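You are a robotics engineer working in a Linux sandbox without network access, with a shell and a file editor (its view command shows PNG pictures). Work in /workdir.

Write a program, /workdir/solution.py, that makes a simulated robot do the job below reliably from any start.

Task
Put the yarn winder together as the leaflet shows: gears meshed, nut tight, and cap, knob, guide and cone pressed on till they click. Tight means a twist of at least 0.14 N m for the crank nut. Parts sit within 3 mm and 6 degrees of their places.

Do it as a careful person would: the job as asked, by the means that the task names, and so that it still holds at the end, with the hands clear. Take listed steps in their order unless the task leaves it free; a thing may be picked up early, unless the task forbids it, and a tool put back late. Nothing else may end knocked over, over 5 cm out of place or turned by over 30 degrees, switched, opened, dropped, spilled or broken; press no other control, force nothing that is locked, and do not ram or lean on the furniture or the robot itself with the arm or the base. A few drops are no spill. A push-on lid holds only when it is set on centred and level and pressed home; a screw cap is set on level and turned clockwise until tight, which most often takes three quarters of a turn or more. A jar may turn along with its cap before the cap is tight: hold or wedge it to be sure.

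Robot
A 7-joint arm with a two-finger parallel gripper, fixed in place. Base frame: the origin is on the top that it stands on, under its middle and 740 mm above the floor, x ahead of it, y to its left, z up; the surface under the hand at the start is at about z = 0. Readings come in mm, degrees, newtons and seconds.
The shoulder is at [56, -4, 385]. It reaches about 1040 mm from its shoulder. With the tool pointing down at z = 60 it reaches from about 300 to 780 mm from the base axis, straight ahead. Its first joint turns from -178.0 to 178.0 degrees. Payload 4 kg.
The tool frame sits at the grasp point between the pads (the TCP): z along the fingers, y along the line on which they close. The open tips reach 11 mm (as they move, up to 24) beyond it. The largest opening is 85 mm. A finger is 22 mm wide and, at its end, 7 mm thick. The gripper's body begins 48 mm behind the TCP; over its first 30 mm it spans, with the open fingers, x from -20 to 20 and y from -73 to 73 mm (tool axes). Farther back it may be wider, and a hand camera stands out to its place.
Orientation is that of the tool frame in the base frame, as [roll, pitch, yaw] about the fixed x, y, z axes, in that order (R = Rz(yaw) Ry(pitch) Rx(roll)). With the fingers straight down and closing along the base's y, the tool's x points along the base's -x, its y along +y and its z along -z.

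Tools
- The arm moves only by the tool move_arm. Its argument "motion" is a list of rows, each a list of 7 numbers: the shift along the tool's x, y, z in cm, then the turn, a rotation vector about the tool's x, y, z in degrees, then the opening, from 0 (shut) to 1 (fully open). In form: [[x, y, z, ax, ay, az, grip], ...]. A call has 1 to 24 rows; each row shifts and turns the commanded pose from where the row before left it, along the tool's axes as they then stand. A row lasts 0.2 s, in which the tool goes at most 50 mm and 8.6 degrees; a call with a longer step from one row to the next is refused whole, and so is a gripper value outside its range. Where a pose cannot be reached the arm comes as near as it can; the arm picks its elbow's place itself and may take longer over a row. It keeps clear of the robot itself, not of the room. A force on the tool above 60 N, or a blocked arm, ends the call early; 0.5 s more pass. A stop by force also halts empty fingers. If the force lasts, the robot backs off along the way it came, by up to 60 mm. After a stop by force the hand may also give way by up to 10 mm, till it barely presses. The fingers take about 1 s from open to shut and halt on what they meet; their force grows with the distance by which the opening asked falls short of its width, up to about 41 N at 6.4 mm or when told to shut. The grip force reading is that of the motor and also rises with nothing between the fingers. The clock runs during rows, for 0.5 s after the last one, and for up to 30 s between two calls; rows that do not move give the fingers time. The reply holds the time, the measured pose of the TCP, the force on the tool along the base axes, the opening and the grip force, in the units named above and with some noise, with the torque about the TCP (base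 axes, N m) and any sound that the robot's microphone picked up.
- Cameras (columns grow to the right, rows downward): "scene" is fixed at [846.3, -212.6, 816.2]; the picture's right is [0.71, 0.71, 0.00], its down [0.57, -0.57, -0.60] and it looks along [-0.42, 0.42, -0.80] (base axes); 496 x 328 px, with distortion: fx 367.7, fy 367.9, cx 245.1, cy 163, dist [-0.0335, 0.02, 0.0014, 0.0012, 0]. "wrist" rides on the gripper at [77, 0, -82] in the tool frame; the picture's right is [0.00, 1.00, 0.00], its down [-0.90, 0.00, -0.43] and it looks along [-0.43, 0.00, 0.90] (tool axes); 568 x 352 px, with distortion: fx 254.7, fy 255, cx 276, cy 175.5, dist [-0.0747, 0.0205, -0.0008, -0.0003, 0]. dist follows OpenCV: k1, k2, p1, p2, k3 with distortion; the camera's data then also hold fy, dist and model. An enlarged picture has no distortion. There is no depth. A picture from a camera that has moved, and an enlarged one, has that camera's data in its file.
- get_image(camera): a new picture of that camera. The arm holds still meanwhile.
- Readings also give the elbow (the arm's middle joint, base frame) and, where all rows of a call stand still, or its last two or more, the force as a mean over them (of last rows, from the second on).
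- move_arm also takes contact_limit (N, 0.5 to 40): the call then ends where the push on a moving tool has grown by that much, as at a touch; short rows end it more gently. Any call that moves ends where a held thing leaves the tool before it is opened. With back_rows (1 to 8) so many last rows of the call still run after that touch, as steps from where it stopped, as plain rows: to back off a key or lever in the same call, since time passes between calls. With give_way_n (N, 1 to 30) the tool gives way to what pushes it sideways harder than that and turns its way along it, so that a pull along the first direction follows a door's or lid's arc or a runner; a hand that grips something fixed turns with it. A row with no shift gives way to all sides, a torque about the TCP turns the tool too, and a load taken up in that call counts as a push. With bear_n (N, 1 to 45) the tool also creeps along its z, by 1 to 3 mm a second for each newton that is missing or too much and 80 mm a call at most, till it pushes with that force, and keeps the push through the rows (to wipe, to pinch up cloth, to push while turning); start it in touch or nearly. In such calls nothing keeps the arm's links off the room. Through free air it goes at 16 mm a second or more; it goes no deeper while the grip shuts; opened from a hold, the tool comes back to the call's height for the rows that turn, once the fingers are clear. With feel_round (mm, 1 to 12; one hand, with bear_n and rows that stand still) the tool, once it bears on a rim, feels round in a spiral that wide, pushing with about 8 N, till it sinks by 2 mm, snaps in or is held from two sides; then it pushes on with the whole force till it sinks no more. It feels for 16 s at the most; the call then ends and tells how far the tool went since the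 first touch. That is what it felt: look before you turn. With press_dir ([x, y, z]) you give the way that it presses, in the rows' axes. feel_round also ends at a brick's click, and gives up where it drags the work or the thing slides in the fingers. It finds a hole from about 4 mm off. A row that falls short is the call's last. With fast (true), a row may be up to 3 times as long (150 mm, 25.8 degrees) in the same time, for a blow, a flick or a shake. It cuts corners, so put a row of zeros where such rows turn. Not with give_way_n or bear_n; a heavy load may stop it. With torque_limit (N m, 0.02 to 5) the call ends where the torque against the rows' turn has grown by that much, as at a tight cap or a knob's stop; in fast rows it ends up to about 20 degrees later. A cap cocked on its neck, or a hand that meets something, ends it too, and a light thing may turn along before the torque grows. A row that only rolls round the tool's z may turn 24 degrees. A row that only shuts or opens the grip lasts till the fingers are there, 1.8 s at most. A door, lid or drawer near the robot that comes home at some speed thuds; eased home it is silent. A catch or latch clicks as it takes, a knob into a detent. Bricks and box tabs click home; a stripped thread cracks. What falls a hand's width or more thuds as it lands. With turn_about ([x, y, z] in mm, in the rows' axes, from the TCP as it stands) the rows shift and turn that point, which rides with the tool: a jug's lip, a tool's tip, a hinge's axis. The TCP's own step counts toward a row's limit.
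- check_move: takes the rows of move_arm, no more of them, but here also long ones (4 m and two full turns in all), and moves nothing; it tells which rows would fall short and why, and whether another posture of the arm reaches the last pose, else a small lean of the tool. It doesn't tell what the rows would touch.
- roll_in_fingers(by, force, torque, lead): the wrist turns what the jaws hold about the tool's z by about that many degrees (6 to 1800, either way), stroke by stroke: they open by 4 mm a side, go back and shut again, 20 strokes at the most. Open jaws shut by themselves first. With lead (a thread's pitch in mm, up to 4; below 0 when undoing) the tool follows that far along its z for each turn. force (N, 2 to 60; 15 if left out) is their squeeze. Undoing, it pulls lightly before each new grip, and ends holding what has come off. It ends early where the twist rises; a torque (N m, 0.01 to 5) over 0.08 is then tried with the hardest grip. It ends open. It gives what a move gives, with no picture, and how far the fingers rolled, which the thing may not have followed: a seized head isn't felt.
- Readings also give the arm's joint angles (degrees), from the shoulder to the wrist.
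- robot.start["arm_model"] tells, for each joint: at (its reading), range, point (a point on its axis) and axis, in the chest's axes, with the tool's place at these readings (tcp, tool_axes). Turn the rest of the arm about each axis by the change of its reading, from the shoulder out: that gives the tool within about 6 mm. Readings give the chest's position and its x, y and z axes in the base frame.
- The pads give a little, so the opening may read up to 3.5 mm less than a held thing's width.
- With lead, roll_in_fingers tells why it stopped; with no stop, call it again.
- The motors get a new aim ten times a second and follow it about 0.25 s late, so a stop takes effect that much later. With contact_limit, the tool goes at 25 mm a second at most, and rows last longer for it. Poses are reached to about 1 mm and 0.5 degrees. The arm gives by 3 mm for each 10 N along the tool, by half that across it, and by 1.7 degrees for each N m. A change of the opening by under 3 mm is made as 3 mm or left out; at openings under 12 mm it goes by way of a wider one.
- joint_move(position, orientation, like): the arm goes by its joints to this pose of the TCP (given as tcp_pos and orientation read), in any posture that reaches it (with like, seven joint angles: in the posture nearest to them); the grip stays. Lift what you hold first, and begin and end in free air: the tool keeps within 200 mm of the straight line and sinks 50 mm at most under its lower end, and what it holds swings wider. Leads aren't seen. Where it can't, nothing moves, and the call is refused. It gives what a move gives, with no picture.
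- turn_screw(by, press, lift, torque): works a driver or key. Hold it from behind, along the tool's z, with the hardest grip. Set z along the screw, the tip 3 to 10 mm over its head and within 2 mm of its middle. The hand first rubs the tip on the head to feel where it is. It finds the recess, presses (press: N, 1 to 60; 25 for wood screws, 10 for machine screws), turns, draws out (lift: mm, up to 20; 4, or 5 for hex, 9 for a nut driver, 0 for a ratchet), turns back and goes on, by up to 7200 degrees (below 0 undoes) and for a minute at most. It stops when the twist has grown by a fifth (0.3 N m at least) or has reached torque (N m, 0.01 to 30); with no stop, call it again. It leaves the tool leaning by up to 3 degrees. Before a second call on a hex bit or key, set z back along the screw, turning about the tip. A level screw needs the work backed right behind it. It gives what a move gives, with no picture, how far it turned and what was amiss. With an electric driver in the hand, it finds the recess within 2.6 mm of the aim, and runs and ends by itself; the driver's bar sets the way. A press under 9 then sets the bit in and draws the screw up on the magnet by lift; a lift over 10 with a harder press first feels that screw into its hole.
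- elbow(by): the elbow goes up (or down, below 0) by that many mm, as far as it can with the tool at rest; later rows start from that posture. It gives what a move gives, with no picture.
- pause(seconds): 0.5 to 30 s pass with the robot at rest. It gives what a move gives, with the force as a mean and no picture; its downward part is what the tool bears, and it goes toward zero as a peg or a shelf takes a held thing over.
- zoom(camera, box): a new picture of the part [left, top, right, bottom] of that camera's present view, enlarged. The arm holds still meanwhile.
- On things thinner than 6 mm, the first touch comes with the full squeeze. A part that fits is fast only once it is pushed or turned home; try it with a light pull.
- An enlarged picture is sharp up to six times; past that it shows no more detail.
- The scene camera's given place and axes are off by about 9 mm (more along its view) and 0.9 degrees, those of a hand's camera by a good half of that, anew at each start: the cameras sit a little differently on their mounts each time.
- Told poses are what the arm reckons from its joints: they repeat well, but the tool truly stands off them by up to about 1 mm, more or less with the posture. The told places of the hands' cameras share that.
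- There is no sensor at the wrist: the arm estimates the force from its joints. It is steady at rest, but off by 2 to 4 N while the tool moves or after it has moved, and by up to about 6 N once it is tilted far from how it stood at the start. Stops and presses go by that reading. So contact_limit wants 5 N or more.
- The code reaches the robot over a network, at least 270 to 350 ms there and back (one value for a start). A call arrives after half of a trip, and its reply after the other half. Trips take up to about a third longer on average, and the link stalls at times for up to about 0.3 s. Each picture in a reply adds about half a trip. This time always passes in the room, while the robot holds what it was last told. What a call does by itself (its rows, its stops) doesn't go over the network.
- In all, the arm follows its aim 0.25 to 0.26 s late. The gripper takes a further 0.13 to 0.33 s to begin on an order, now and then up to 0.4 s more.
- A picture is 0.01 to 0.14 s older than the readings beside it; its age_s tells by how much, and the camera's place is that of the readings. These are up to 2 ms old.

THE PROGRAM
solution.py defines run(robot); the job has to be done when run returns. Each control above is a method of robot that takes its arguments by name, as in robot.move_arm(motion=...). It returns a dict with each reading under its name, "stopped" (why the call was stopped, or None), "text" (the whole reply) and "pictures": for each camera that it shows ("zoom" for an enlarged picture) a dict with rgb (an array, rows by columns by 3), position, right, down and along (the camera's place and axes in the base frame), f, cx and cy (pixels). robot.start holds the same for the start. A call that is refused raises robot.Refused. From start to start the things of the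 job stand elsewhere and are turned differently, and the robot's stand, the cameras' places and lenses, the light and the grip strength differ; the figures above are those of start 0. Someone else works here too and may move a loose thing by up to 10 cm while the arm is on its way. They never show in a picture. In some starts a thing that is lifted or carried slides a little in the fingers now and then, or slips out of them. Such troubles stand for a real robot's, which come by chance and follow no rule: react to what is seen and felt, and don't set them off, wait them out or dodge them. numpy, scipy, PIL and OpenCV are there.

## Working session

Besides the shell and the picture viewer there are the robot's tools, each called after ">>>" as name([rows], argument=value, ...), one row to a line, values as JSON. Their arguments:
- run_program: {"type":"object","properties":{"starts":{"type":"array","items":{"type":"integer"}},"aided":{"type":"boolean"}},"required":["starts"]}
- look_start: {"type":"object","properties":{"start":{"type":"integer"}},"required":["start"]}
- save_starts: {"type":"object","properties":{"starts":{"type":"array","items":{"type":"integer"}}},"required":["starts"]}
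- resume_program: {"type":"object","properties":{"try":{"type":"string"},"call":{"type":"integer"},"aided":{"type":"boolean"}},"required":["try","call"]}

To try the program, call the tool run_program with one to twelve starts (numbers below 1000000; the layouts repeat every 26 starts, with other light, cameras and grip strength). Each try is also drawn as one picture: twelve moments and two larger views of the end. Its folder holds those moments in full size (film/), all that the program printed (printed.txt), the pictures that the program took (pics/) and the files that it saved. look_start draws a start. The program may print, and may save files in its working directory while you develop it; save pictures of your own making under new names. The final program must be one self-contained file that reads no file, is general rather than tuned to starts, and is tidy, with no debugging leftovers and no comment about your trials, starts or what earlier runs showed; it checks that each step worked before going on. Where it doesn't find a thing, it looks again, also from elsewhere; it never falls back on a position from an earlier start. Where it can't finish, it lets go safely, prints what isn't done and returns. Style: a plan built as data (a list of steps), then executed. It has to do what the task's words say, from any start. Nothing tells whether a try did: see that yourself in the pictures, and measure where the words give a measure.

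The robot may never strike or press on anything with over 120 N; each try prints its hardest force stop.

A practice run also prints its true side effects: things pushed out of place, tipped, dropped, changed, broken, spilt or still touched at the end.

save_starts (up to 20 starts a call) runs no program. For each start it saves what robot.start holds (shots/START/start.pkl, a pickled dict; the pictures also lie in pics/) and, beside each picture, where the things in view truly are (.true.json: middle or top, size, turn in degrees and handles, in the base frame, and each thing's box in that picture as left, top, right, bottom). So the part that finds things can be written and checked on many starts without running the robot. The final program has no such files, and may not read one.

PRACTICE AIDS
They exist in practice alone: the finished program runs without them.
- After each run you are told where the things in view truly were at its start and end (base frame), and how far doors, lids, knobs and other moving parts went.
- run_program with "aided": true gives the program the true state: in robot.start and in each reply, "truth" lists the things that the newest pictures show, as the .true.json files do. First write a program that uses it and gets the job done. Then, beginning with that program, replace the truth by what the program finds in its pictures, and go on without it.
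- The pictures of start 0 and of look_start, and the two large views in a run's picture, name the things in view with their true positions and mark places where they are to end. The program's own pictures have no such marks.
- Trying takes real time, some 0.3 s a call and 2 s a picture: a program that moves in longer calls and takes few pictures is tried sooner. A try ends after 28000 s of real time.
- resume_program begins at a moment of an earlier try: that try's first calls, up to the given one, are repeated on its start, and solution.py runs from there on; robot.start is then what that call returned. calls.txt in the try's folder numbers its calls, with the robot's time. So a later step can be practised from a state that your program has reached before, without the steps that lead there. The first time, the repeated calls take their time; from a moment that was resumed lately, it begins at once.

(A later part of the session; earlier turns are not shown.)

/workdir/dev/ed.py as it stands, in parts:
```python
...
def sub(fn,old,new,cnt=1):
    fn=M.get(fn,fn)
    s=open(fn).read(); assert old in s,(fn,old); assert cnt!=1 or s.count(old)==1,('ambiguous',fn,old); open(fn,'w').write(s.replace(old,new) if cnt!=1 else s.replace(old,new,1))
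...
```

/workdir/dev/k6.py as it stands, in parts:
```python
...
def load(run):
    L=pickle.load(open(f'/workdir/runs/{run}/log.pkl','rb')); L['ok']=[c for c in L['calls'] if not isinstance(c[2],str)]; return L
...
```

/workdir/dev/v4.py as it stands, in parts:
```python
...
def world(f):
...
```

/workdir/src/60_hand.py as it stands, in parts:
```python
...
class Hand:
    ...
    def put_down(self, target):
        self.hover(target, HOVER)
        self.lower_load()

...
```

```bash
cd /workdir && cat src/00_head.py src/70_job.py
```

```text
"""Puts the yarn winder together as its leaflet shows.

The hand camera surveys the table and is calibrated on the winder's base. Each part is then found
by its colour, measured by fitting its outline, taken with a grasp that is planned clear of
everything else, and fitted by feel. Lengths are in mm, angles in degrees and forces in N; a pose
is a 4 x 4 matrix in the robot's base frame.
"""
import contextlib
import functools
import itertools
import math
from dataclasses import dataclass, field, replace

import cv2
import numpy as np
from scipy import fft, ndimage, optimize
from scipy.sparse import csgraph
from scipy.spatial.transform import Rotation

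UP = np.array([0.0, 0.0, 1.0])


class Setback(Exception):
    """Something did not go as planned; the step may be tried again."""


# ------------------------------------------------------------------------------------- geometry

def frame(place=(0, 0, 0), axes=None):
    pose = np.eye(4)
    pose[:3, 3] = place
    if axes is not None:
        pose[:3, :3] = axes
    return pose


def turn(*vector):
    """The rotation matrix of a rotation vector given in degrees."""
    return cv2.Rodrigues(np.radians(np.array(vector, float)))[0]


def turn_of(axes):
    return np.degrees(Rotation.from_matrix(axes).as_rotvec())


def spun(pose, angle):
    """The pose turned about its own z."""
    return pose @ frame(axes=turn(0, 0, angle))


def shifted(pose, shift):
    return frame(pose[:3, 3] + shift, pose[:3, :3])


def inverse(pose):
    return frame(-pose[:3, 3] @ pose[:3, :3], pose[:3, :3].T)


def carry(pose, points):
    return np.asarray(points, float) @ pose[:3, :3].T + pose[:3, 3]


def carry_each(poses, points):
    return points @ poses[:, :3, :3].transpose(0, 2, 1) + poses[:, None, :3, 3]


def unit(vectors):
    return vectors / (np.linalg.norm(vectors, axis=-1, keepdims=True) + 1e-12)


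def length(vector):
    return float(np.linalg.norm(vector))


def angle_between(a, b):
    return math.degrees(math.acos(np.clip(unit(a) @ unit(b), -1, 1)))


def heading(vector):
    return math.degrees(math.atan2(vector[1], vector[0]))


def wrapped(angle):
    return (angle + 180) % 360 - 180


def pointing(yaw, tilt):
    """Axes whose z leans by `tilt` from the vertical towards the heading `yaw`."""
    return turn(0, 0, yaw) @ turn(0, tilt, 0)


def circle(count):
    angles = np.arange(count) * 2 * np.pi / count
    return np.c_[np.cos(angles), np.sin(angles), np.zeros(count)]


def line(start, end, step=30.0, swing=8.0):
    """Poses from `start` (left out) straight to `end`, at most `step` mm and `swing` deg apart."""
    shift = end[:3, 3] - start[:3, 3]
    twist = turn_of(start[:3, :3].T @ end[:3, :3])
    count = max(1, math.ceil(max(length(shift) / step, length(twist) / swing)))
    return [frame(start[:3, 3] + shift * t, start[:3, :3] @ turn(*twist * t))
            for t in np.arange(1, count + 1) / count]




# ------------------------------------------------------------------------------------------ job

SPINS = np.arange(0, 360, 15)
NUT_PITCH, SNUG_TWIST, TIGHT_TWIST = 1.0, 0.2, 0.28
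HARDEST_PUSH = 36
TOLERANCE = 3
ATTEMPTS = 6
EASY, HOPELESS = 80, 1000


@dataclass(frozen=True, eq=False)
class Seat:
    """Where a part ends on its host, and how far above that it meets its post.

    `slants` bounds the hand's slant from the part's axis; `wishes` prices the part's SPINS.
    """
    part: Thing
    host: Thing
    place: np.ndarray
    entry: float
    slants: tuple = (0, 0)
    wishes: np.ndarray = field(default_factory=lambda: np.zeros(len(SPINS)))


class Job:
    """The steps of the job. Each checks its result and raises a Setback if that is amiss."""

    def __init__(self, robot):
        self.hand = Hand(robot)
        self.arm, self.camera, self.world = self.hand.arm, self.hand.camera, self.hand.world
        self.setbacks = 0

    @property
    def variation(self):
        """An angle by which to look from elsewhere after a setback."""
        return (0, 20, -20)[self.setbacks % 3]

    def survey(self):
        """Looks over the whole table from high up and finds the base."""
        arm, world = self.arm, self.world
        foot = SHOULDER * (1, 1, 0)
        out = (arm.pose[:3, 3] - foot) * (1, 1, 0)
        high = shifted(arm.aim, UP * max(0, 400 - arm.aim[2, 3]))
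        arm.opening = 0.0
        arm.go(high, shifted(high, -unit(out) * max(0, length(out) - 430)))
        spin, side = math.copysign(160, arm.joints[6]), math.copysign(1, out[1])
        views = []
        for bearing in side * (np.array([50, 0, -50]) + self.variation):
            lookout = frame(foot + turn(0, 0, bearing) @ (370, 0, 500), turn(0, 0, bearing + spin) @ DOWN)
            self.hand.swing(joints_for(lookout)[0])
            views.append(self.camera.wide())
        world.views += views
        self.camera.balance(views)
        find = max((world.recognise(view, BASE, point) for view in views for point in world.sightings(view, BASE)[:2]),
                   key=lambda find: find.score, default=Find())
        if find.score < 0.38 - 0.03 * self.setbacks:
            raise Setback('the base is nowhere to be seen')
        world.map_out(find.pose)

    def calibrate(self):
        """Measures the base from three sides, and with that how the camera truly sits on the hand."""
        world, camera, sides = self.world, self.camera, []
        for spin in np.array([110, 0, -110]) * math.copysign(1, self.arm.joints[6]) + self.variation:
            def wish(backs, joints):
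                return np.abs(joints[:, 6] - spin) + 60 * np.abs(backs[:, 2] - 0.85)

            self.hand.look_at(world.middle(BASE), 270, wish, BASE)
            world.views.append(camera.wide())
            find = world.recognise(world.views[-1], BASE, world.middle(BASE))
            if find.score > BASE.sure / 2:
                views = [camera.close(carry(find.pose, (x, 0, 25)), 60) for x in (-95, -10, 75)]
                find = fit(BASE, find.pose, views, (10, 10, 10, 1, 1, 3), reaches=(3, 2, 1, 0.6, 0.6))
                if find.score > BASE.sure:
                    sides.append((views, find.pose))
        if len(sides) < 3:
            raise Setback('the base could not be measured from all sides')
        for _ in range(3):
            base, misfit = camera.calibrate([(views[1], pose) for views, pose in sides], LANDMARKS)
            sides = [(views, fit(BASE, base, views, (1.5, 1.5, 1.5, 0.2, 0.2, 0.3), reaches=(2, 1, 0.6, 0.6)).pose)
                     for views, _ in sides]
        if misfit > 1:
            camera.error = frame()
            raise Setback('the views of the base disagree')
        world.map_out(base)

    def find_parts(self):
        """Finds every part, so that the hand can keep clear of them all."""
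        self.world.glance()
        if GUIDE in self.world.doubted:
            with contextlib.suppress(Setback):
                self.hand.seek(BLOCK)
        for thing in LOOSE:
            if thing.grip:
                self.hand.seek(thing)

    def clear_base(self, *spared):
        """Sets aside the parts that lie on the base or against it, as far as they can be taken."""
        world = self.world
        for part in LOOSE:
            if part.grip and part in world.poses and part not in (*world.fixed, *spared):
                feet = carry(inverse(world.poses[BASE]) @ world.poses[part], part.shape.cloud) * (1, 1, 0)
                if PLATE.distance(feet).min() < 8:
                    self.hand.set_aside(part)

    def home(self, seat):
        return self.world.poses[seat.host] @ seat.place

    def seating(self, seat, pose, room):
        """The best transfer of the part from the pose to its seat, or None."""
        targets = np.array([spun(self.home(seat), spin) for spin in SPINS])
        holds = picks(seat.part, pose, side_holds(seat.part, seat.slants), room, self.arm.joints, 300)
        return transfer(seat.part, pose, holds, targets, seat.wishes, room)

    def prospect(self, seat, pose, room):
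        """The cost of seating the part from the pose. If that cannot be done, it is a help that it can be stood up."""
        plan = self.seating(seat, pose, room)
        if plan:
            return plan.cost
        holds = picks(seat.part, pose, side_holds(seat.part, (0, 54)), room, self.arm.joints, 1)
        return HOPELESS + holds.costs.min(initial=HOPELESS)

    def detour(self, seat, pose, room):
        """The transfer that lays the part where its prospect is best, and that prospect."""
        best, least = None, math.inf
        for plan in itertools.islice(layings(seat.part, pose, room, self.arm.joints), 12):
            cost = self.prospect(seat, plan.target, room)
            if cost < least:
                best, least = plan, cost
            if least < EASY:
                break
        return best, least

    def choose_transfer(self, seat):
        """Plans how to bring the part to its seat; first moves it, or what hems it in, if that helps."""
        hand, world, part = self.hand, self.world, seat.part
        for attempt in range(5):
            hand.inspect(part)
            pose, room = world.poses[part], world.room(part)
            plan = self.seating(seat, pose, room)
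            if plan and (attempt or plan.cost < EASY):
                return plan
            detour, onward = self.detour(seat, pose, room)
            if plan and plan.cost < onward + 25:
                return plan
            if detour:
                hand.lay(detour)
            elif not hand.draw_out(part):
                neighbour = world.nearest_part(part, 60 + 40 * self.setbacks)
                if attempt and neighbour:
                    hand.set_aside(neighbour)
        raise Setback(f'there is no way to take the {part.name}')

    def height(self, seat):
        """How far the load is above its seat."""
        return self.hand.load_pose[2, 3] - self.home(seat)[2, 3]

    def thread(self, seat, target):
        """Lowers the load on to its post, feeling for the hole if need be. Gives the force read in free air."""
        hand, arm = self.hand, self.arm
        for search in (4, 8):
            hand.hover(target, seat.entry + 7)
            idle = arm.force
            arm.feel(shifted(target, -UP * 1.5) @ hand.load.hold, 8)
            hand.check_way(False)
            if self.height(seat) > seat.entry - 4:
                arm.creep([], 10, idle, feel_round=search)
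                hand.check_way(False)
            if self.height(seat) < seat.entry - 4:
                return idle
            hand.lift(HOVER)
        raise Setback(f'the {seat.part.name} does not go on to its post')

    def misturn(self, seat, pose):
        """The angle by which a part in this pose is turned from how its seat lies."""
        return heading(self.home(seat)[:3, :3].T @ pose[:3, 0])

    def perch(self, seat):
        """The pose of the part on its seat, turned as it is now."""
        return spun(self.home(seat), self.misturn(seat, self.world.poses[seat.part]))

    def height_seen(self, seat):
        """How far above its seat the camera shows the part on its post; infinite if it is not there."""
        world, part, pose = self.world, seat.part, self.perch(seat)
        view = world.portrait(part, carry(pose, part.shape.middle))
        find = max((fit(part, shifted(pose, UP * rise), [view], (0.5, 0.5, 4, 0.5, 0.5, 4), world.solids(part))
                    for rise in np.arange(0, seat.entry, 6)), key=lambda find: find.support)
        return find.pose[2, 3] - pose[2, 3] if find.score > part.sure / 2 else math.inf

    def check_seated(self, seat):
        """Checks by sight, if need be from a second side, that the part is on its seat."""
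        world, part = self.world, seat.part
        seen = self.height_seen(seat)
        if abs(seen) > TOLERANCE:
            self.hand.look_anew(part, world.middle(part), NEAR)
            seen = self.height_seen(seat)
        world.poses[part] = self.perch(seat)
        if seen == math.inf:
            world.lose(part, world.poses[part])
            raise Setback(f'the {part.name} is not on its post')
        if abs(seen) > TOLERANCE:
            world.poses[part] = shifted(world.poses[part], UP * seen)
            raise Setback(f'the {part.name} is {seen:.0f} mm off its seat')

    def release(self, seat, idle):
        self.hand.let_go(idle)
        self.check_seated(seat)

    def mesh(self, seat, idle):
        """Turns a gear to and fro under a light push until its teeth drop between those of its neighbour."""
        hand, arm = self.hand, self.arm
        for angle in (8, -16, 20, -24, 28, -32):
            if self.height(seat) < 1.5:
                break
            gear = arm.aim @ inverse(hand.load.hold)
            arm.creep([pose @ hand.load.hold for pose in line(gear, spun(gear, angle), swing=2)], 6, idle)
            hand.check_way(False)
            arm.feel(shifted(arm.aim, -UP * (self.height(seat) + 1.5)), 8)
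        if self.height(seat) > 6:
            hand.lift(seat.entry)
            raise Setback(f'the {seat.part.name} does not mesh')
        self.release(seat, idle)

    def press(self, seat, idle):
        """Presses harder and harder until the part clicks, and lets go."""
        for _ in range(20):
            push = (self.arm.force - idle)[2]
            if self.arm.clicks or push > HARDEST_PUSH or self.height(seat) < -8:
                break
            self.arm.bear(push + 12, idle)
        if not self.arm.clicks:
            self.hand.lift(seat.entry + HOVER)
            raise Setback(f'the {seat.part.name} does not click')
        self.hand.let_go(idle)

    def turn_in_place(self, seat, holds):
        """Grasps the part on its seat and turns it towards how the seat lies. Gives the force read before that."""
        hand, arm, world, part = self.hand, self.arm, self.world, seat.part
        pose = world.poses[part] = self.perch(seat)
        room = world.room(part)
        plan = swivel(part, pose, -self.misturn(seat, pose), picks(part, pose, holds, room, arm.joints, 30), room)
        hand.grasp(plan)
        idle = arm.force
        arm.follow([stage @ inverse(pose) @ arm.aim for stage in line(pose, plan.target, swing=5)])
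        hand.check_way(False)
        return idle

    def align(self, seat, idle):
        """Lets go of the guide to see how it faces, turns it as in the leaflet, and presses it in.

        Large turns are made from above, by its eye.
        """
        hand, world, part = self.hand, self.world, seat.part
        is_askew = self.setbacks < 3
        for turns in range(4):
            if not is_askew or self.arm.clicks or self.height(seat) > TOLERANCE:
                break
            hand.let_go(idle)
            world.poses[part] = self.perch(seat)
            hand.look_anew(part, world.middle(part), NEAR)
            world.examine(part, world.middle(part))
            is_askew = turns < 3 and abs(self.misturn(seat, world.poses[part])) > 8
            idle = self.turn_in_place(seat, EYE_HOLDS if is_askew else side_holds(part, seat.slants))
        self.press(seat, idle)

    def mount(self, seat, fasten):
        """Takes the part, lowers it on to its post, and leaves the rest to `fasten`."""
        hand, world = self.hand, self.world
        self.clear_base(seat.part)
        if seat.host is not BASE:
            hand.look_anew(seat.host, world.middle(seat.host), NEAR)
            world.resettle(seat.host)
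        plan = self.choose_transfer(seat)
        hand.take(plan)
        self.arm.clicks = 0
        fasten(self, seat, self.thread(seat, plan.target))
        world.fixed.add(seat.part)

    def tighten(self, seat):
        """Runs the nut down until it is snug, nips it tight, and checks by sight that it is down."""
        hand, arm, world = self.hand, self.arm, self.world
        width = NUT.grip.width
        poses = np.array([frame(UP * (6 + fingertip(width)), turn(0, 0, spin) @ DOWN) for spin in SPINS])
        nut, room = world.poses[NUT], world.room(NUT)
        costs = sum(crowding(spun(nut @ poses, stroke), width + PLAY, room) for stroke in (45, 90, 135))
        costs = costs + 0.2 * np.abs(joints_for(nut @ poses)[:, 6] - 90)
        holds = picks(NUT, nut, Holds(width, poses, costs), room, arm.joints, 1)
        if not len(holds.poses):
            raise Setback('the nut cannot be reached from above')
        hand.approach(NUT, width, holds.poses[0])
        for _ in range(6):
            is_tight = arm.screw(900, SNUG_TWIST, NUT_PITCH)
            if 'stopped' in arm.text:
                break
        if is_tight:
            arm.screw(30, TIGHT_TWIST, NUT_PITCH)
        arm.jaws(width + PLAY)
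        hand.withdraw()
        self.check_seated(seat)
        if not is_tight:
            raise Setback('the nut is not tight')

    def stand_clear(self):
        """Leaves what may still be in the fingers, and draws the hand well back from the winder."""
        for leave in (self.hand.park_load, self.hand.lower_load):
            with contextlib.suppress(Setback):
                if self.hand.load:
                    leave()
        with contextlib.suppress(Setback):
            if BASE in self.world.poses:
                self.hand.look_anew(BASE, self.world.middle(BASE), 380)

    def attempt(self, step):
        """Does the step, again and again if it meets setbacks. Tells whether it is done."""
        self.setbacks = 0
        while self.setbacks < ATTEMPTS:
            try:
                if self.hand.load:
                    self.hand.park_load()
                step.action(self, *step.arguments)
                return True
            except Setback as setback:
                print(f'{step.title}: {setback}')
                self.world.snags.append(self.hand.goal)
                self.setbacks += 1
        return False


@dataclass(frozen=True)
class Step:
    title: str
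    action: callable
    arguments: tuple = ()


def raised(pose, height):
    return pose @ frame(UP * height)


SMALL_GEAR_SEAT = Seat(SMALL_GEAR, BASE, raised(SPINDLE, 18), entry=32, slants=(0, 72))
IDLER_SEAT = Seat(IDLER, BASE, raised(AXLE, 18), entry=34.5)
CRANK_GEAR_SEAT = Seat(CRANK_GEAR, BASE, raised(CRANK, 18), entry=38, wishes=0.2 * np.abs(wrapped(SPINS + 45)))
NUT_START = Seat(NUT, BASE, raised(CRANK, 48.7), entry=7.3, slants=(0, 45))
NUT_SEAT = Seat(NUT, BASE, raised(CRANK, 42.3), entry=13.7)
CAP_SEAT = Seat(CAP, BASE, raised(AXLE, 43.2), entry=9.3, slants=(0, 45))
KNOB_SEAT = Seat(KNOB, CRANK_GEAR, CRANK_PIN, entry=16, slants=(0, 72))
GUIDE_SEAT = Seat(GUIDE, BASE, raised(SOCKET, 16.7), entry=19.3, slants=(54, 80),
                  wishes=np.where(SPINS, 0.1 * np.abs(wrapped(SPINS)), -50))
CONE_SEAT = Seat(CONE, BASE, raised(SPINDLE, 58), entry=14, slants=(0, 90))

PLAN = [
    Step('survey the table', Job.survey),
    Step('calibrate the camera', Job.calibrate),
    Step('find the parts', Job.find_parts),
    Step('put on the small gear', Job.mount, (SMALL_GEAR_SEAT, Job.mesh)),
    Step('mesh the idler gear', Job.mount, (IDLER_SEAT, Job.mesh)),
    Step('mesh the crank gear', Job.mount, (CRANK_GEAR_SEAT, Job.mesh)),
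    Step('put on the nut', Job.mount, (NUT_START, Job.release)),
    Step('tighten the nut', Job.tighten, (NUT_SEAT,)),
    Step('press on the cap', Job.mount, (CAP_SEAT, Job.press)),
    Step('press on the knob', Job.mount, (KNOB_SEAT, Job.press)),
    Step('press in the guide', Job.mount, (GUIDE_SEAT, Job.align)),
    Step('press on the cone', Job.mount, (CONE_SEAT, Job.press)),
]


def run(robot):
    job = Job(robot)
    for done, step in enumerate(PLAN):
        if not job.attempt(step):
            print('Not done:', ', '.join(step.title for step in PLAN[done:]))
            break
    job.stand_clear()
```

```bash
cd /workdir && cat src/60_hand.py
```

```text
# ----------------------------------------------------------------------------------------- hand

HOVER = 16.0
NEAR = 230.0
ROD = 3.4


class Hand:
    """Moves about the room, looks at things, and takes and leaves parts."""

    def __init__(self, robot):
        self.arm = Arm(robot)
        self.camera = Camera(self.arm)
        self.world = World(self.camera)
        self.load = None
        self.goal = self.arm.pose
        self.trail = []
        self.rays = {}

    @property
    def load_pose(self):
        return self.arm.pose @ inverse(self.load.hold)

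    def swing(self, joints, piece=50):
        """Goes by the joints, in pieces that keep the tool near a straight line."""
        start = self.arm.joints
        count = math.ceil(np.abs((joints - start) * (1, 1, 1, 1, 1, 1, 0.35)).max() / piece)
        for between in np.linspace(start, joints, count + 1)[1:]:
            try:
                stopped = self.arm.swing(poses_at(between)[0], between)
            except Setback:
                stopped = self.swing(between, piece / 3) if piece > 10 else self.arm.go(poses_at(between)[0])
            self.check_way(stopped)

    def check_way(self, stopped):
        load, arm = self.load, self.arm
        if load and (arm.gap < load.width / 2 or 'left the tool' in arm.text):
            arm.jaws(0)
            if load.part is GUIDE and ROD / 2 < arm.gap < 2 * ROD:
                self.load = replace(load, width=ROD, hold=shifted(load.hold, UP * 50))
                raise Setback('the yarn guide slid down until the fingers caught its rod')
            self.load = None
            self.world.lose(load.part, arm.pose)
            raise Setback(f'the {load.part.name} slipped out of the fingers')
        if stopped:
            raise Setback('the hand met something on its way')

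    def travel(self, goal, opening=0.0):
        """Goes to the pose by a way that is clear for the hand and its load."""
        arm, room, cloud = self.arm, self.world.room(), np.vstack(hand_clouds(45))
        if self.load:
            cloud = np.vstack([cloud, carry(inverse(self.load.hold), self.load.part.shape.cloud)])
        self.goal = goal
        (first, last), berths = zip(*(way_out(pose, cloud, room) for pose in (arm.pose, goal)))
        if first[2, 3] > arm.pose[2, 3]:
            self.check_way(arm.go(first))
        for joints in route(np.array([arm.joints, joints_for(last)[0]]), berths, self.trail[-12:], cloud, room):
            self.trail.append(arm.joints)
            self.swing(joints)
        arm.opening = opening
        self.check_way(arm.go(goal))

    def look_at(self, point, distance, wish, *subjects):
        self.travel(viewpoint(point, distance, wish, self.camera, self.arm.joints, self.world.room(),
                              self.world.blockers(*subjects)))

    def look_anew(self, thing, point, distance):
        """Looks at the point from a slant and a side that suit the thing and have not just been used for it."""
        used = self.rays.setdefault(thing, [])
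        face = self.world.poses[thing][:3, :3] @ thing.face if thing in self.world.poses else np.zeros(3)

        def wish(backs, joints):
            slant = np.degrees(np.arccos(np.clip(backs[:, 2], -1, 1)))
            return 0.6 * np.abs(slant - 30) - 40 * backs @ face + sum(35 * (backs @ ray > 0.85) for ray in used[-3:])

        self.look_at(point, distance, wish, thing)
        used.append(unit((self.arm.pose @ self.camera.place)[:3, 3] - point))

    def seek(self, thing):
        """Looks from one place after another until the thing is found."""
        for looks, point in enumerate(self.world.leads(thing)):
            if thing not in self.world.doubted:
                break
            if looks == 3 and thing.grip:
                self.world.fallen.add(thing)
            with contextlib.suppress(Setback):
                self.look_anew(thing, point, 340)
                self.world.glance()
        if thing in self.world.doubted:
            raise Setback(f'the {thing.name} is nowhere to be seen')

    def inspect(self, thing):
        """Measures where the thing lies, from close by."""
        for _ in range(3):
            self.seek(thing)
            middle = self.world.middle(thing)
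            self.look_anew(thing, middle, NEAR)
            self.world.doubted.add(thing)
            self.world.examine(thing, middle)
            self.world.glance()
            if thing not in self.world.doubted and length(self.world.middle(thing) - middle) < 40:
                return
        raise Setback(f'the {thing.name} cannot be made out')

    def approach(self, part, width, hold):
        """Brings the open fingers about the part, following it if it lies a little otherwise."""
        arm, world = self.arm, self.world
        self.travel(world.poses[part] @ hold @ frame(-UP * STANDOFF), width + PLAY)
        find = world.measure(part, world.poses[part], (2, 2, 0.5, 1.5, 1.5, 3))
        if find.score < part.sure / 2 or length(carry(find.pose, part.shape.middle) - world.middle(part)) > 3.5:
            raise Setback(f'the {part.name} is not where it was seen')
        world.poses[part] = find.pose
        grasp = find.pose @ hold
        if arm.go(grasp @ frame(-UP * 40)) or arm.feel(grasp, 9, 5):
            self.withdraw()
            raise Setback(f'the fingers met something beside the {part.name}')

    def grasp(self, plan):
        arm, part = self.arm, plan.part
        self.approach(part, plan.width, plan.hold)
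        arm.jaws(0)
        if not 0.8 * plan.width - 1 < arm.gap < 1.1 * plan.width + 2:
            arm.jaws(plan.width + PLAY)
            self.withdraw()
            raise Setback(f'the fingers did not close on the {part.name}')
        pose = self.world.poses.pop(part)
        self.world.fallen.discard(part)
        self.load = replace(plan, hold=inverse(pose) @ arm.pose, source=pose)

    def take(self, plan):
        self.grasp(plan)
        self.lift(24)

    def lift(self, height):
        self.check_way(self.arm.slide(UP * height, 8, rest=0))

    def hover(self, target, height):
        """Brings the load to this height over the target."""
        self.travel(shifted(target, UP * (height + 8)) @ self.load.hold)
        self.check_way(self.arm.go(shifted(target, UP * height) @ self.load.hold))

    def let_go(self, idle):
        """Eases off, opens the fingers and draws them back."""
        self.arm.bear(1, idle)
        load, self.world.poses[self.load.part], self.load = self.load, self.load_pose, None
        self.arm.jaws(load.width + PLAY)
        self.withdraw()

    def withdraw(self):
        self.arm.slide(-self.arm.aim[:3, 2] * STANDOFF, 11)

    def lower_load(self):
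        """Lowers the load until it touches, and leaves it there."""
        part, idle = self.load.part, self.arm.force
        drop = carry(self.load_pose, part.shape.cloud)[:, 2].min() + 8
        self.arm.feel(shifted(self.arm.aim, -UP * drop), 6)
        self.check_way(False)
        self.let_go(idle)
        self.world.fallen.add(part)

    def put_down(self, target):
        self.hover(target, HOVER)
        self.lower_load()

    def park_load(self):
        """Leaves the load on free table, or else where it came from."""
        load, room = self.load, self.world.room()
        plan = transfer(load.part, self.load_pose, Holds(load.width, load.hold[None], np.zeros(1)),
                        *parking(load.part, self.arm.pose[:3, 3], room), room)
        self.put_down(plan.target if plan else load.source)

    def lay(self, plan):
        self.take(plan)
        self.put_down(plan.target)

    def draw_out(self, part):
        """Slides the part into the open if it lies at the edge of the stand's deck. Tells whether it did."""
        world, pose = self.world, self.world.poses[part]
        if DECK.distance(world.middle(part)) > 80:
            return False
        for distance in (90, 60, 30):
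            plan = drawing_out(part, pose, distance, world.room(part), world.room(part, DECK))
            if plan:
                self.grasp(plan)
                self.check_way(self.arm.slide((plan.target - pose)[:3, 3] + UP * 8, 8))
                self.lower_load()
                return True
        return False

    def set_aside(self, part):
        """Moves the part to where it is out of the way. Tells whether that can be done."""
        self.inspect(part)
        plan = next(layings(part, self.world.poses[part], self.world.room(part), self.arm.joints), None)
        if plan:
            self.lay(plan)
        return plan is not None
```

```bash
cd /workdir && cat src/40_world.py
```

```text
# --------------------------------------------------------------------------------------- things

@dataclass(frozen=True, eq=False)
class Grip:
    """The round stretch of a part that the pads may close on, and its length if it can be held by its ends.

    `tilts` are those of its axis at which the part may be let go; from some it tips into a rest by itself.
    """
    width: float
    low: float
    high: float
    tilts: tuple = (0,)
    ends: float = 0.0
    axis: np.ndarray = field(default_factory=frame)


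@dataclass(frozen=True, eq=False)
class Rest:
    """A way to lie: the tilts of the thing's axis, its rolls about that, and how many headings tell it apart."""
    tilts: tuple = (0,)
    headings: int = 1
    rolls: tuple = (0,)
    floor: float = 0.0
    slack: tuple = (10, 10, 0.5, 0.3, 0.3, 10)


@dataclass(frozen=True, eq=False)
class Thing:
    """Its first rest is the one that it comes in. `settle` decides what its outline leaves open.

    `face` points to the side from which it is best seen; a fit has to score `sure` to count.
    """
    name: str
    shape: Shape
    colour: Colour
    rests: tuple = ()
    grip: Grip = None
    settle: callable = None
    face: tuple = (0, 0, 0)
    sure: float = 0.3

    def laid(self, axes, floor=0.0):
        """The pose with these axes that has its middle over the origin and its foot on `floor`."""
        middle = axes @ self.shape.middle
        return frame((-middle[0], -middle[1], floor - (self.shape.cloud @ axes[2]).min()), axes)

    def end_for_end(self, pose):
        return pose @ frame(2 * self.shape.middle, turn(180, 0, 0))

    @functools.cache
    def resting(self, rest):
        axis = self.grip.axis[:3, :3] if self.grip else np.eye(3)
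        return np.array([self.laid(pointing(yaw, tilt) @ turn(0, 0, roll) @ axis.T, rest.floor)
                         for tilt in rest.tilts for yaw in np.arange(0, 360, 360 / rest.headings)
                         for roll in rest.rolls])


def find_pin(view, pose, blockers):
    """The crank gear's pose, turned so that its pin is where the view shows bare metal of its shape."""
    poses = np.array([spun(pose, angle) for angle in range(0, 360, 2)])
    points = carry_each(poses @ CRANK_PIN, np.outer((4, 8, 12, 16), UP))
    metal = sample(cv2.GaussianBlur(view.likeness(GREY), (0, 0), 1.5 / view.grain(pose[:3, 3])), view.project(points))
    pose = poses[(metal * view.shows(points.reshape(-1, 3), blockers).reshape(metal.shape)).sum(1).argmax()]
    slack = (2, 2, 0.5, 0.2, 0.2, 1)
    found = max((fit(PIN, spun(pose, angle) @ CRANK_PIN, [view], slack, blockers, reaches=(2, 1, 0.6))
                 for angle in range(-12, 13, 4)), key=lambda find: find.support)
    return spun(pose, heading(carry(inverse(pose), found.pose[:3, 3])))


def find_eye(view, pose, blockers):
    """The guide's pose, turned so that its eye is as a closer picture from the same place shows it.

    The glints on the wire allow several fits, so they are averaged by their support.
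    """
    view, slack = view.camera.close(carry(pose, EYE_SHAPE.middle), 30), (1.5, 1.5, 1, 0.3, 0.3, 8)
    finds = [fit(EYE, spun(pose, angle), [view], slack, blockers, pose[:3, :3], reaches=(2, 1, 0.6, 0.6))
             for angle in range(0, 360, 12)]
    facing = sum(find.pose[:3, 0] * math.exp(find.support / 2) for find in finds)
    return spun(pose, heading(facing @ pose[:3, :3]))


def find_bore(view, pose, blockers):
    """The knob's pose, end for end if need be: its groove is nearer to the end with the bore."""
    rim = circle(48)
    rim = rim[rim @ unit(carry(inverse(pose), view.eye[:3, 3]) * (1, 1, 0)) > 0.7] * 8.45
    heights = np.arange(10, 30.1, 0.2)
    light = sample(view.logs.mean(2), view.project(carry(pose, rim + UP * heights[:, None, None]))).mean(1)
    groove = heights[(ndimage.median_filter(light, 21) - light).argmax()]
    return pose if groove < 20 else KNOB.end_for_end(pose)


def find_hub(view, pose, blockers):
    """The cone's pose, rolled about its barrel so that its slanting hub is where the view shows it.

    Its distance is then sought afresh, as the outline tells little about that.
    """
    poses = [spun(pose @ BARREL, angle) @ inverse(BARREL) for angle in range(0, 360, 12)]
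    flange = [CONE_SHAPE.solids[0].moved(pose), *blockers]
    pose = max(poses, key=lambda rolled: fit(HUB, rolled, [view], (1,) * 6, flange, reaches=(1.2,)).support)
    ray = unit(carry(pose, CONE_SHAPE.middle) - view.eye[:3, 3])
    return max((fit(CONE, shifted(pose, ray * depth), [view], ANY_WAY, blockers, reaches=(2, 1, 0.6, 0.6))
                for depth in range(-8, 13, 4)), key=lambda find: find.support).pose


def lying(tilt, roll=0):
    return Rest((tilt,), 36, (roll,), slack=(10, 10, 0.5, 1, 1, 10))


ANY_WAY = (10, 10, 6, 10, 10, 10)
UPRIGHT, UPSIDE_DOWN, PROPPED = Rest(), Rest((180,)), Rest((15,), 8, floor=2, slack=ANY_WAY)

BASE = Thing('base', BASE_SHAPE, CREAM, (Rest(headings=72, slack=(10, 10, 8, 0.5, 0.5, 10)),))
LEAFLET = Thing('leaflet', LEAFLET_SHAPE, WHITE)
BLOCK = Thing('peg block', BLOCK_SHAPE, WOOD, (Rest(headings=48),), sure=0.6)
PIN = Thing('crank pin', PIN_SHAPE, GREY)
EYE = Thing('eye of the guide', EYE_SHAPE, SHINY)
HUB = Thing('hub of the cone', Shape(CONE_SHAPE.forms[1:], CONE_SHAPE.solids[3:]), WHITE)
SMALL_GEAR = Thing('small gear', SMALL_GEAR_SHAPE, WHITE, (UPRIGHT, lying(108)), Grip(19, 18, 40, (0, 108)))
IDLER = Thing('idler gear', IDLER_SHAPE, YELLOW, (UPRIGHT, PROPPED), Grip(19, 12.5, 24))
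CRANK_GEAR = Thing('crank gear', CRANK_GEAR_SHAPE, RED, (UPRIGHT, PROPPED), Grip(21.6, 12.5, 24), find_pin)
NUT = Thing('crank nut', NUT_SHAPE, BLACK, (UPRIGHT, lying(90), UPSIDE_DOWN),
            Grip(26, 2.5, 15, (0, 20, 90, 106), 15), sure=0.4)
CAP = Thing('axle cap', CAP_SHAPE, BLUE, (UPRIGHT, lying(90), UPSIDE_DOWN),
            Grip(18, 2.2, 13, (0, 20, 90, 110), 15), sure=0.4)
KNOB = Thing('crank knob', KNOB_SHAPE, WOOD, (lying(90), UPRIGHT), Grip(17, 10, 37, (0, 90), 40), find_bore, sure=0.45)
GUIDE = Thing('yarn guide', GUIDE_SHAPE, BLACK, (Rest(floor=4, slack=(10, 10, 0.5, 1, 1, 10)), lying(90, 90)),
              Grip(16, 23, 49, (90,)), find_eye, face=(0, -1, 0))
CONE = Thing('winding cone', CONE_SHAPE, WHITE, (Rest((107, 92, 77), 24, (0, 90, 180, 270), slack=ANY_WAY),),
             Grip(35, 8, 80, (107,), axis=BARREL), find_hub, face=(0, 0, -1), sure=0.38)
LOOSE = (BLOCK, CONE, CRANK_GEAR, IDLER, SMALL_GEAR, GUIDE, NUT, KNOB, CAP)


# ---------------------------------------------------------------------------------------- world

CORNER, EXTENT = np.array([-400.0, -1120.0]), np.array([1680, 2240])
COARSE, FINE = 8, 2
BARE, TALL = -99.0, 900.0
WALL_DEPTH, ELBOW_BERTH = 110, 100


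def grid(cell, corner=CORNER, extent=EXTENT):
    """The middles of the cells of a grid on the table, as an array of points by x and y."""
    xs, ys = (start + np.arange(cell / 2, size, cell) for start, size in zip(corner, extent))
    return np.stack(np.broadcast_arrays(xs[:, None], ys, 0.0), -1)


class Room:
    """The height of all that is in the hand's way over each spot of the table, and poses that led to setbacks.

    What may be tall over a wide area counts as a wall, which the elbow has to keep off as well.
    """

    def __init__(self, unknown, clouds, snags):
        self.snags = snags
        split = np.ones((COARSE // FINE,) * 2, np.float32)
        walls = ndimage.distance_transform_edt(unknown == TALL, COARSE) > WALL_DEPTH
        self.wall_distance = np.kron(ndimage.distance_transform_edt(~walls, COARSE) - WALL_DEPTH, split)
        self.heights = np.kron(unknown, split)
        for cloud in clouds:
            np.maximum.at(self.heights, self.cells(cloud), cloud[:, 2])
        self.grown = {}

    def cells(self, points):
        return tuple(np.clip(((points[..., i] - CORNER[i]) / FINE).astype(int), 0, self.heights.shape[i] - 1)
                     for i in (0, 1))

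    def clears(self, poses, cloud, aside, above):
        """For each pose of the tool, whether its cloud keeps these distances beside and above everything."""
        if aside not in self.grown:
            cells = round(aside / FINE)
            square = cv2.dilate(self.heights, np.ones((2 * (cells // 2) + 1,) * 2, np.uint8))
            cross = cv2.getStructuringElement(cv2.MORPH_CROSS, (3, 3))
            self.grown[aside] = np.maximum(cv2.dilate(square, cross, iterations=cells - cells // 2), 0)
        points = carry_each(np.float32(poses), np.float32(cloud))
        return (points[..., 2] > self.grown[aside][self.cells(points)] + above).all(1)

    def cramp(self, poses):
        """For each pose of the tool, the cost of the elbow coming close to a wall."""
        return 5 * np.maximum(ELBOW_BERTH - self.wall_distance[self.cells(elbows_for(poses))], 0)

    def space(self, points, height=0):
        """How far each point on the table is from the nearest thing over this height."""
        taken = cv2.dilate(self.heights, np.ones((3, 3), np.uint8)) > height
        return cv2.distanceTransform(np.uint8(~taken), cv2.DIST_L2, 5)[self.cells(points)] * FINE


class World:
    """What the pictures have shown: where the known things are, and how tall the rest may be."""

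    def __init__(self, camera):
        self.camera = camera
        self.poses = {}
        self.doubted = set(LOOSE)
        self.fallen = set()
        self.decoys = []
        self.snags = []
        self.views = []
        self.last_known = {}
        self.fixed = {BASE, LEAFLET}
        self.ground = grid(COARSE)
        self.unknown = np.full(self.ground.shape[:2], TALL, np.float32)

    def solids(self, *without):
        return [solid.moved(pose) for thing, pose in self.poses.items() if thing not in without
                for solid in thing.shape.solids]

    def blockers(self, *without):
        """What is known to stand in the way of a look."""
        return [DECK, *self.solids(*without, *self.doubted)]

    def middle(self, thing):
        return carry(self.poses[thing], thing.shape.middle)

    def room(self, *without):
        out = self.ground - SHOULDER
        radius, ahead = np.hypot(out[..., 0], out[..., 1]), out[..., 0] > 0.25 * np.abs(out[..., 1])
        unknown = np.where(radius < np.where(ahead, 490, 230), np.minimum(self.unknown, 300), self.unknown)
        unknown[DECK.distance(self.ground + UP * DECK.pose[2, 3]) < 12] = BARE
        if LEAFLET in self.poses:
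            unknown[LEAFLET_SHAPE.solids[1].moved(self.poses[LEAFLET]).distance(self.ground) < 14] = BARE
        clouds = [carry(pose, thing.shape.cloud) for thing, pose in self.poses.items() if thing not in without]
        if DECK not in without:
            clouds.append(DECK.surface(6))
        return Room(unknown, [PILLARS.cloud, *clouds], self.snags)

    def carve(self, view):
        """Lowers the unknown to the steep lines of sight that end on the table or on a known thing."""
        free = cv2.morphologyEx(np.uint8(view.likeness(TABLE) > 0.5), cv2.MORPH_CLOSE, np.ones((3, 3), np.uint8))
        _, labels, stats, _ = cv2.connectedComponentsWithStats(free)
        free = (labels > 0) & (stats[labels, cv2.CC_STAT_AREA] > 1500)
        free = (free | view.cover(self.solids(LEAFLET, *self.doubted), 4)) & ~view.cover(view.hand, 3)
        steep = np.linalg.norm(self.ground - view.eye[:3, 3], axis=-1) < 2 * view.eye[2, 3]
        for level in range(0, 450, 15):
            higher = steep & (self.unknown > level)
            columns, rows = np.round(np.clip(view.project(self.ground[higher] + UP * level), -1, 9999)).astype(int).T
            seen = (columns >= 0) & (rows >= 0) & (columns < view.size[1]) & (rows < view.size[0])
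            seen[seen] = free[rows[seen], columns[seen]]
            self.unknown[higher] = np.where(seen, level or BARE, self.unknown[higher])

    def map_out(self, base):
        """Starts afresh from this pose of the base and the views taken so far."""
        self.poses = {BASE: frame(base[:3, 3] * (1, 1, 0), turn(0, 0, heading(base[:3, 0])))}
        self.unknown[:] = TALL
        for view in self.views:
            self.carve(view)
        self.place_leaflet()

    def place_leaflet(self):
        """Finds the leaflet by its lower edge: a line of its length that faces the base, with table in front."""
        along = np.arange(-200, 201, 10)
        marks = [(x, y, -1) for x in along for y in (10, 26)] + [(x, y, 1) for x in along for y in (-10, -22)]
        marks = np.array(marks + [(x, y, 3) for x in (-238, -224, 224, 238) for y in (-10, 0, 10)], float)
        bare = np.float32(self.unknown < 0) * 2 - 1
        best = 0.45
        for yaw in range(-24, 25, 2):
            axes = spun(self.poses[BASE], yaw)[:3, :3]
            feet = carry(self.poses[BASE], grid(6, (-150, 50), (300, 300)).reshape(-1, 3))
            cells = (feet[:, None, :2] + marks[:, :2] @ axes[:2, :2].T - CORNER) / COARSE - 0.5
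            scores = sample(bare, cells[..., ::-1]) @ marks[:, 2] / np.abs(marks[:, 2]).sum()
            if scores.max() > best:
                best, self.poses[LEAFLET] = scores.max(), frame(feet[scores.argmax()] * (1, 1, 0), axes)

    def evidence(self, view, thing, colour):
        """For each pixel: 1 where it may show the thing in this colour, below 0 where it shows something else."""
        evidence = view.likeness(colour) - (1 - view.likeness(thing.colour)) * (0.3 + 0.7 * view.likeness(TABLE))
        shades = (CREAM, WHITE) if thing.colour in (CREAM, WHITE) else (thing.colour,)
        unlike = [other for other in self.poses if other is not LEAFLET and other.colour not in shades]
        evidence[view.cover(view.hand + self.solids(thing, *unlike, *self.doubted), 2)] = -0.1
        return evidence

    def sightings(self, view, thing):
        """Places where the view shows a patch of the thing's colour and size on the table."""
        bulk = thing.shape.bulk[0].moved(thing.resting(thing.rests[0])[0])
        size = np.sqrt(np.sort(bulk.half)[1:].prod())
        centre = self.poses.get(BASE, frame(view.eye[:3, 3]))[:2, 3]
        points = grid(max(2.5, size / 4), centre - 620, (1240, 1240)) + UP * bulk.pose[2, 3]
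        pixels, spread = view.project(points), size / max(2.5, size / 4)
        like = sample(np.maximum(self.evidence(view, thing, thing.colour), 0), pixels)
        table = cv2.GaussianBlur(sample(view.likeness(TABLE), pixels), (0, 0), 1.6 * spread)
        near, round_about = (cv2.GaussianBlur(like, (0, 0), k * spread) for k in (0.55, 1.6))
        promise = (near - round_about) * np.minimum(table * 4, 1) * (PILLARS.solids[0].distance(points) > 20)
        peaks = (promise > 0.15) & (promise == ndimage.maximum_filter(promise, int(3 * spread)))
        peaks[peaks] = ~DECK.hides(points[peaks], view.eye[:3, 3])
        far = np.linalg.norm(points[peaks][:, :2] - centre, axis=1) / 480
        return list(points[peaks][np.argsort(-promise[peaks] / (1 + far ** 6))])

    def floor_under(self, view, thing, point):
        """The height of the surface that a fallen thing lies on, if the view shows it at the point."""
        tops = [0.0]
        for other in (self.fixed | {BLOCK}) & set(self.poses) - {LEAFLET}:
            bulk = other.shape.bulk[0].moved(self.poses[other])
            top = bulk.corners[:, 2].max()
            if bulk.distance(view.at_height(view.project(point), top + 10) - UP * 11) < 0:
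                tops.append(top)
        return max(tops) if thing in self.fallen else 0.0

    def holders(self, thing):
        """The poses in which the thing may stand in a holder."""
        return [self.poses[BLOCK] @ hole for hole in BLOCK_HOLES] if thing is GUIDE and BLOCK in self.poses else []

    def guesses(self, view, thing, point):
        """Poses, each with its slack, that may explain the thing's colour near the point."""
        if thing in self.poses and length(self.middle(thing) - point) < 25:
            yield self.poses[thing], (3, 3, 0.5, 1, 1, 3)
            if thing in self.fallen and UPSIDE_DOWN in thing.rests:
                yield thing.end_for_end(self.poses[thing]), (3, 3, 0.5, 1, 1, 3)
        if self.holders(thing):
            yield from ((pose, (2, 2, 0.5, 1, 1, 3)) for pose in self.holders(thing)
                        if length(pose[:2, 3] - point[:2]) < 40)
            if thing not in self.fallen:
                return
        colours, rests = [thing.colour], thing.rests[:1]
        if thing in self.fallen:
            colours, rests = {thing.colour, replace(thing.colour, gloss=0)}, thing.rests
        for evidence, rest in itertools.product([self.evidence(view, thing, colour) for colour in colours], rests):
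            poses = thing.resting(rest).copy()
            poses[:, 2, 3] += self.floor_under(view, thing, point)
            poses[:, :2, 3] += view.at_height(view.project(point), carry(poses[0], thing.shape.middle)[2])[:2]
            tried, matches = [], match_silhouettes(view, evidence, thing.shape, poses)
            for pose, fill in matches:
                axis = (pose @ thing.grip.axis)[:3, 2] if thing.grip else pose[:3, 0]
                is_new = all(angle_between(axis, other) > 12 for other in tried)
                if is_new and len(tried) < 6 and fill > max(0.1, 0.7 * matches[0][1]):
                    tried.append(axis)
                    yield pose, rest.slack

    def recognise(self, view, thing, point):
        """The find that best explains what the view shows near the point."""
        blockers = self.blockers(thing)

        def best_fit(guesses):
            reaches = np.geomspace(max(2.0, thing.shape.radius / 10), 0.6, 5)
            return max(((fit(thing, pose, [view], slack, blockers, reaches=reaches), slack) for pose, slack in guesses),
                       key=lambda pair: pair[0].support, default=(Find(), None))

        best, slack = best_fit(self.guesses(view, thing, point))
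        if 0 < best.score < thing.sure + 0.15 and (thing.shape.radius < 45 or thing is BASE):
            steps = [0 * UP, *circle(6) * 3.5, *circle(9) * 7.5]
            spins = (-5, 0, 5) if thing is BASE else (0,)
            best, _ = best_fit((shifted(spun(best.pose, spin), step), slack) for step in steps for spin in spins)
        if thing in self.fallen and best.score > 0:
            leaning = fit(thing, best.pose, [view], ANY_WAY, blockers)
            best, slack = (leaning, ANY_WAY) if leaning.beats(best) else (best, slack)
        if thing.settle and best.score > thing.sure / 2:
            best = fit(thing, thing.settle(view, best.pose, blockers), [view], slack, blockers, reaches=(2, 1, 0.6))
        return best

    def portrait(self, thing, point):
        return self.camera.close(point, 1.25 * thing.shape.radius + 12)

    def is_credible(self, view, thing, pose):
        """Whether a fit keeps out of the base and, if it is the guide's, lacks the tint that a shadow has."""
        bulk = thing.shape.bulk[0].moved(pose)
        middle = bulk.pose[:3, 3]
        grey = sample(view.likeness(GREY), view.project((bulk.corners + middle) / 2)[None]).mean()
        is_clear = PLATE.moved(self.poses[BASE]).distance(middle) > 0.7 * bulk.half.min()
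        return is_clear and (thing is not GUIDE or grey > 0.4)

    def examine(self, thing, point):
        """Takes a close picture at the point and tells whether the thing is there; notes its pose."""
        view = self.portrait(thing, point)
        find = self.recognise(view, thing, point)
        is_there = find.score > thing.sure and self.is_credible(view, thing, find.pose)
        if is_there:
            self.poses[thing], self.last_known[thing] = find.pose, carry(find.pose, thing.shape.middle)
            self.doubted.discard(thing)
        else:
            self.decoys.append((thing, point))
        return is_there

    def measure(self, thing, pose, slack):
        """Takes a close picture of the thing and fits it."""
        view = self.portrait(thing, carry(pose, thing.shape.middle))
        return fit(thing, pose, [view], slack, self.blockers(thing))

    def resettle(self, thing):
        """Sees how a thing that sits on its post is turned by now."""
        view = self.portrait(thing, self.middle(thing))
        self.poses[thing] = thing.settle(view, self.poses[thing], self.solids(thing))

    def lose(self, thing, pose):
        """Notes that the thing has fallen somewhere near the pose."""
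        self.doubted.add(thing)
        self.fallen.add(thing)
        self.last_known[thing] = pose[:3, 3] * (1, 1, 0)

    def promising(self, thing, points):
        """The points, with those last at which the thing was sought in vain."""
        return sorted(points, key=lambda point: sum(sought is thing and length(point - decoy) < 25
                                                    for sought, decoy in self.decoys))

    def leads(self, thing):
        """Places about which to look for the thing, the likeliest first."""
        if thing in self.last_known:
            yield from [self.last_known[thing]] * 2
        elif self.holders(thing):
            yield from [self.middle(BLOCK)] * 2
        else:
            seen = [self.sightings(view, thing)[:2] for view in self.views]
            yield from self.promising(thing, [point for points in itertools.zip_longest(*seen)
                                              for point in points if point is not None])[:3]
        yield from self.middle(BASE) + np.vstack([np.zeros(3), circle(8) * 300])

    def nearest_part(self, part, reach):
        """The loose part that lies closest to this one, if any is within the reach."""
        cloud = carry(self.poses[part], part.shape.cloud)
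        gaps = {other: min(solid.moved(self.poses[other]).distance(cloud).min() for solid in other.shape.solids)
                for other in self.poses if other.grip and other not in (part, *self.fixed)}
        return min((other for other in gaps if gaps[other] < reach), key=gaps.get, default=None)

    def has_left(self, view, thing):
        """Whether the view shows bare table where the thing was."""
        bulk = thing.shape.bulk[0]
        points = carry(self.poses[thing] @ bulk.pose, circle(8) * bulk.half * 0.5)
        points = points[view.shows(points, self.solids(thing), 8)]
        bare = view.likeness(TABLE) - view.likeness(thing.colour)
        return len(points) > 4 and np.median(sample(bare, view.project(points)[None])) > 0.5

    def glance(self):
        """Takes a wide picture, notices what has moved, and seeks all that is in doubt."""
        view = self.camera.wide()
        self.doubted |= {thing for thing in self.poses if thing not in self.fixed and self.has_left(view, thing)}
        if GUIDE in self.doubted - self.fallen:
            self.doubted.add(BLOCK)
        for thing in LOOSE:
            if thing in self.doubted:
                points = [carry(pose, thing.shape.middle) for pose in self.holders(thing)]
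                if thing in self.fallen or thing is not GUIDE:
                    points += self.sightings(view, thing)
                points = [point for point in points if view.shows(point[None], border=12)[0]
                          and angle_between(view.eye[:3, 3] - point, UP) < 55]
                any(self.examine(thing, point) for point in self.promising(thing, points)[:2])
        self.carve(view)
```

```bash
cd /workdir && python3 - <<'EOF'
import sys
sys.path.insert(0,'dev')
from ed import *
sub('N', """        self.put_down(plan.target if plan else load.source)
""", """        self.put_down(plan.target if plan else load.source)
        if not plan:
            self.world.poses[load.part] = load.source
""")
EOF
grep -n -A10 "def park_load" src/60_hand.py; dev/build.sh final && cp solution.py /tmp/final_v6.py && rm -rf /tmp/src_v6 && cp -r src /tmp/src_v6; awk 'length > 120' solution.py | wc -l; grep -n "truth\|open(\|print(" solution.py
```

```text
167:    def park_load(self):
168-        """Leaves the load on free table, or else where it came from."""
169-        load, room = self.load, self.world.room()
170-        plan = transfer(load.part, self.load_pose, Holds(load.width, load.hold[None], np.zeros(1)),
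171-                        *parking(load.part, self.arm.pose[:3, 3], room), room)
172-        self.put_down(plan.target if plan else load.source)
173-        if not plan:
174-            self.world.poses[load.part] = load.source
175-
176-    def lay(self, plan):
177-        self.take(plan)
2118 solution.py
0
2068:                print(f'{step.title}: {setback}')
2116:            print('Not done:', ', '.join(step.title for step in PLAN[done:]))
```

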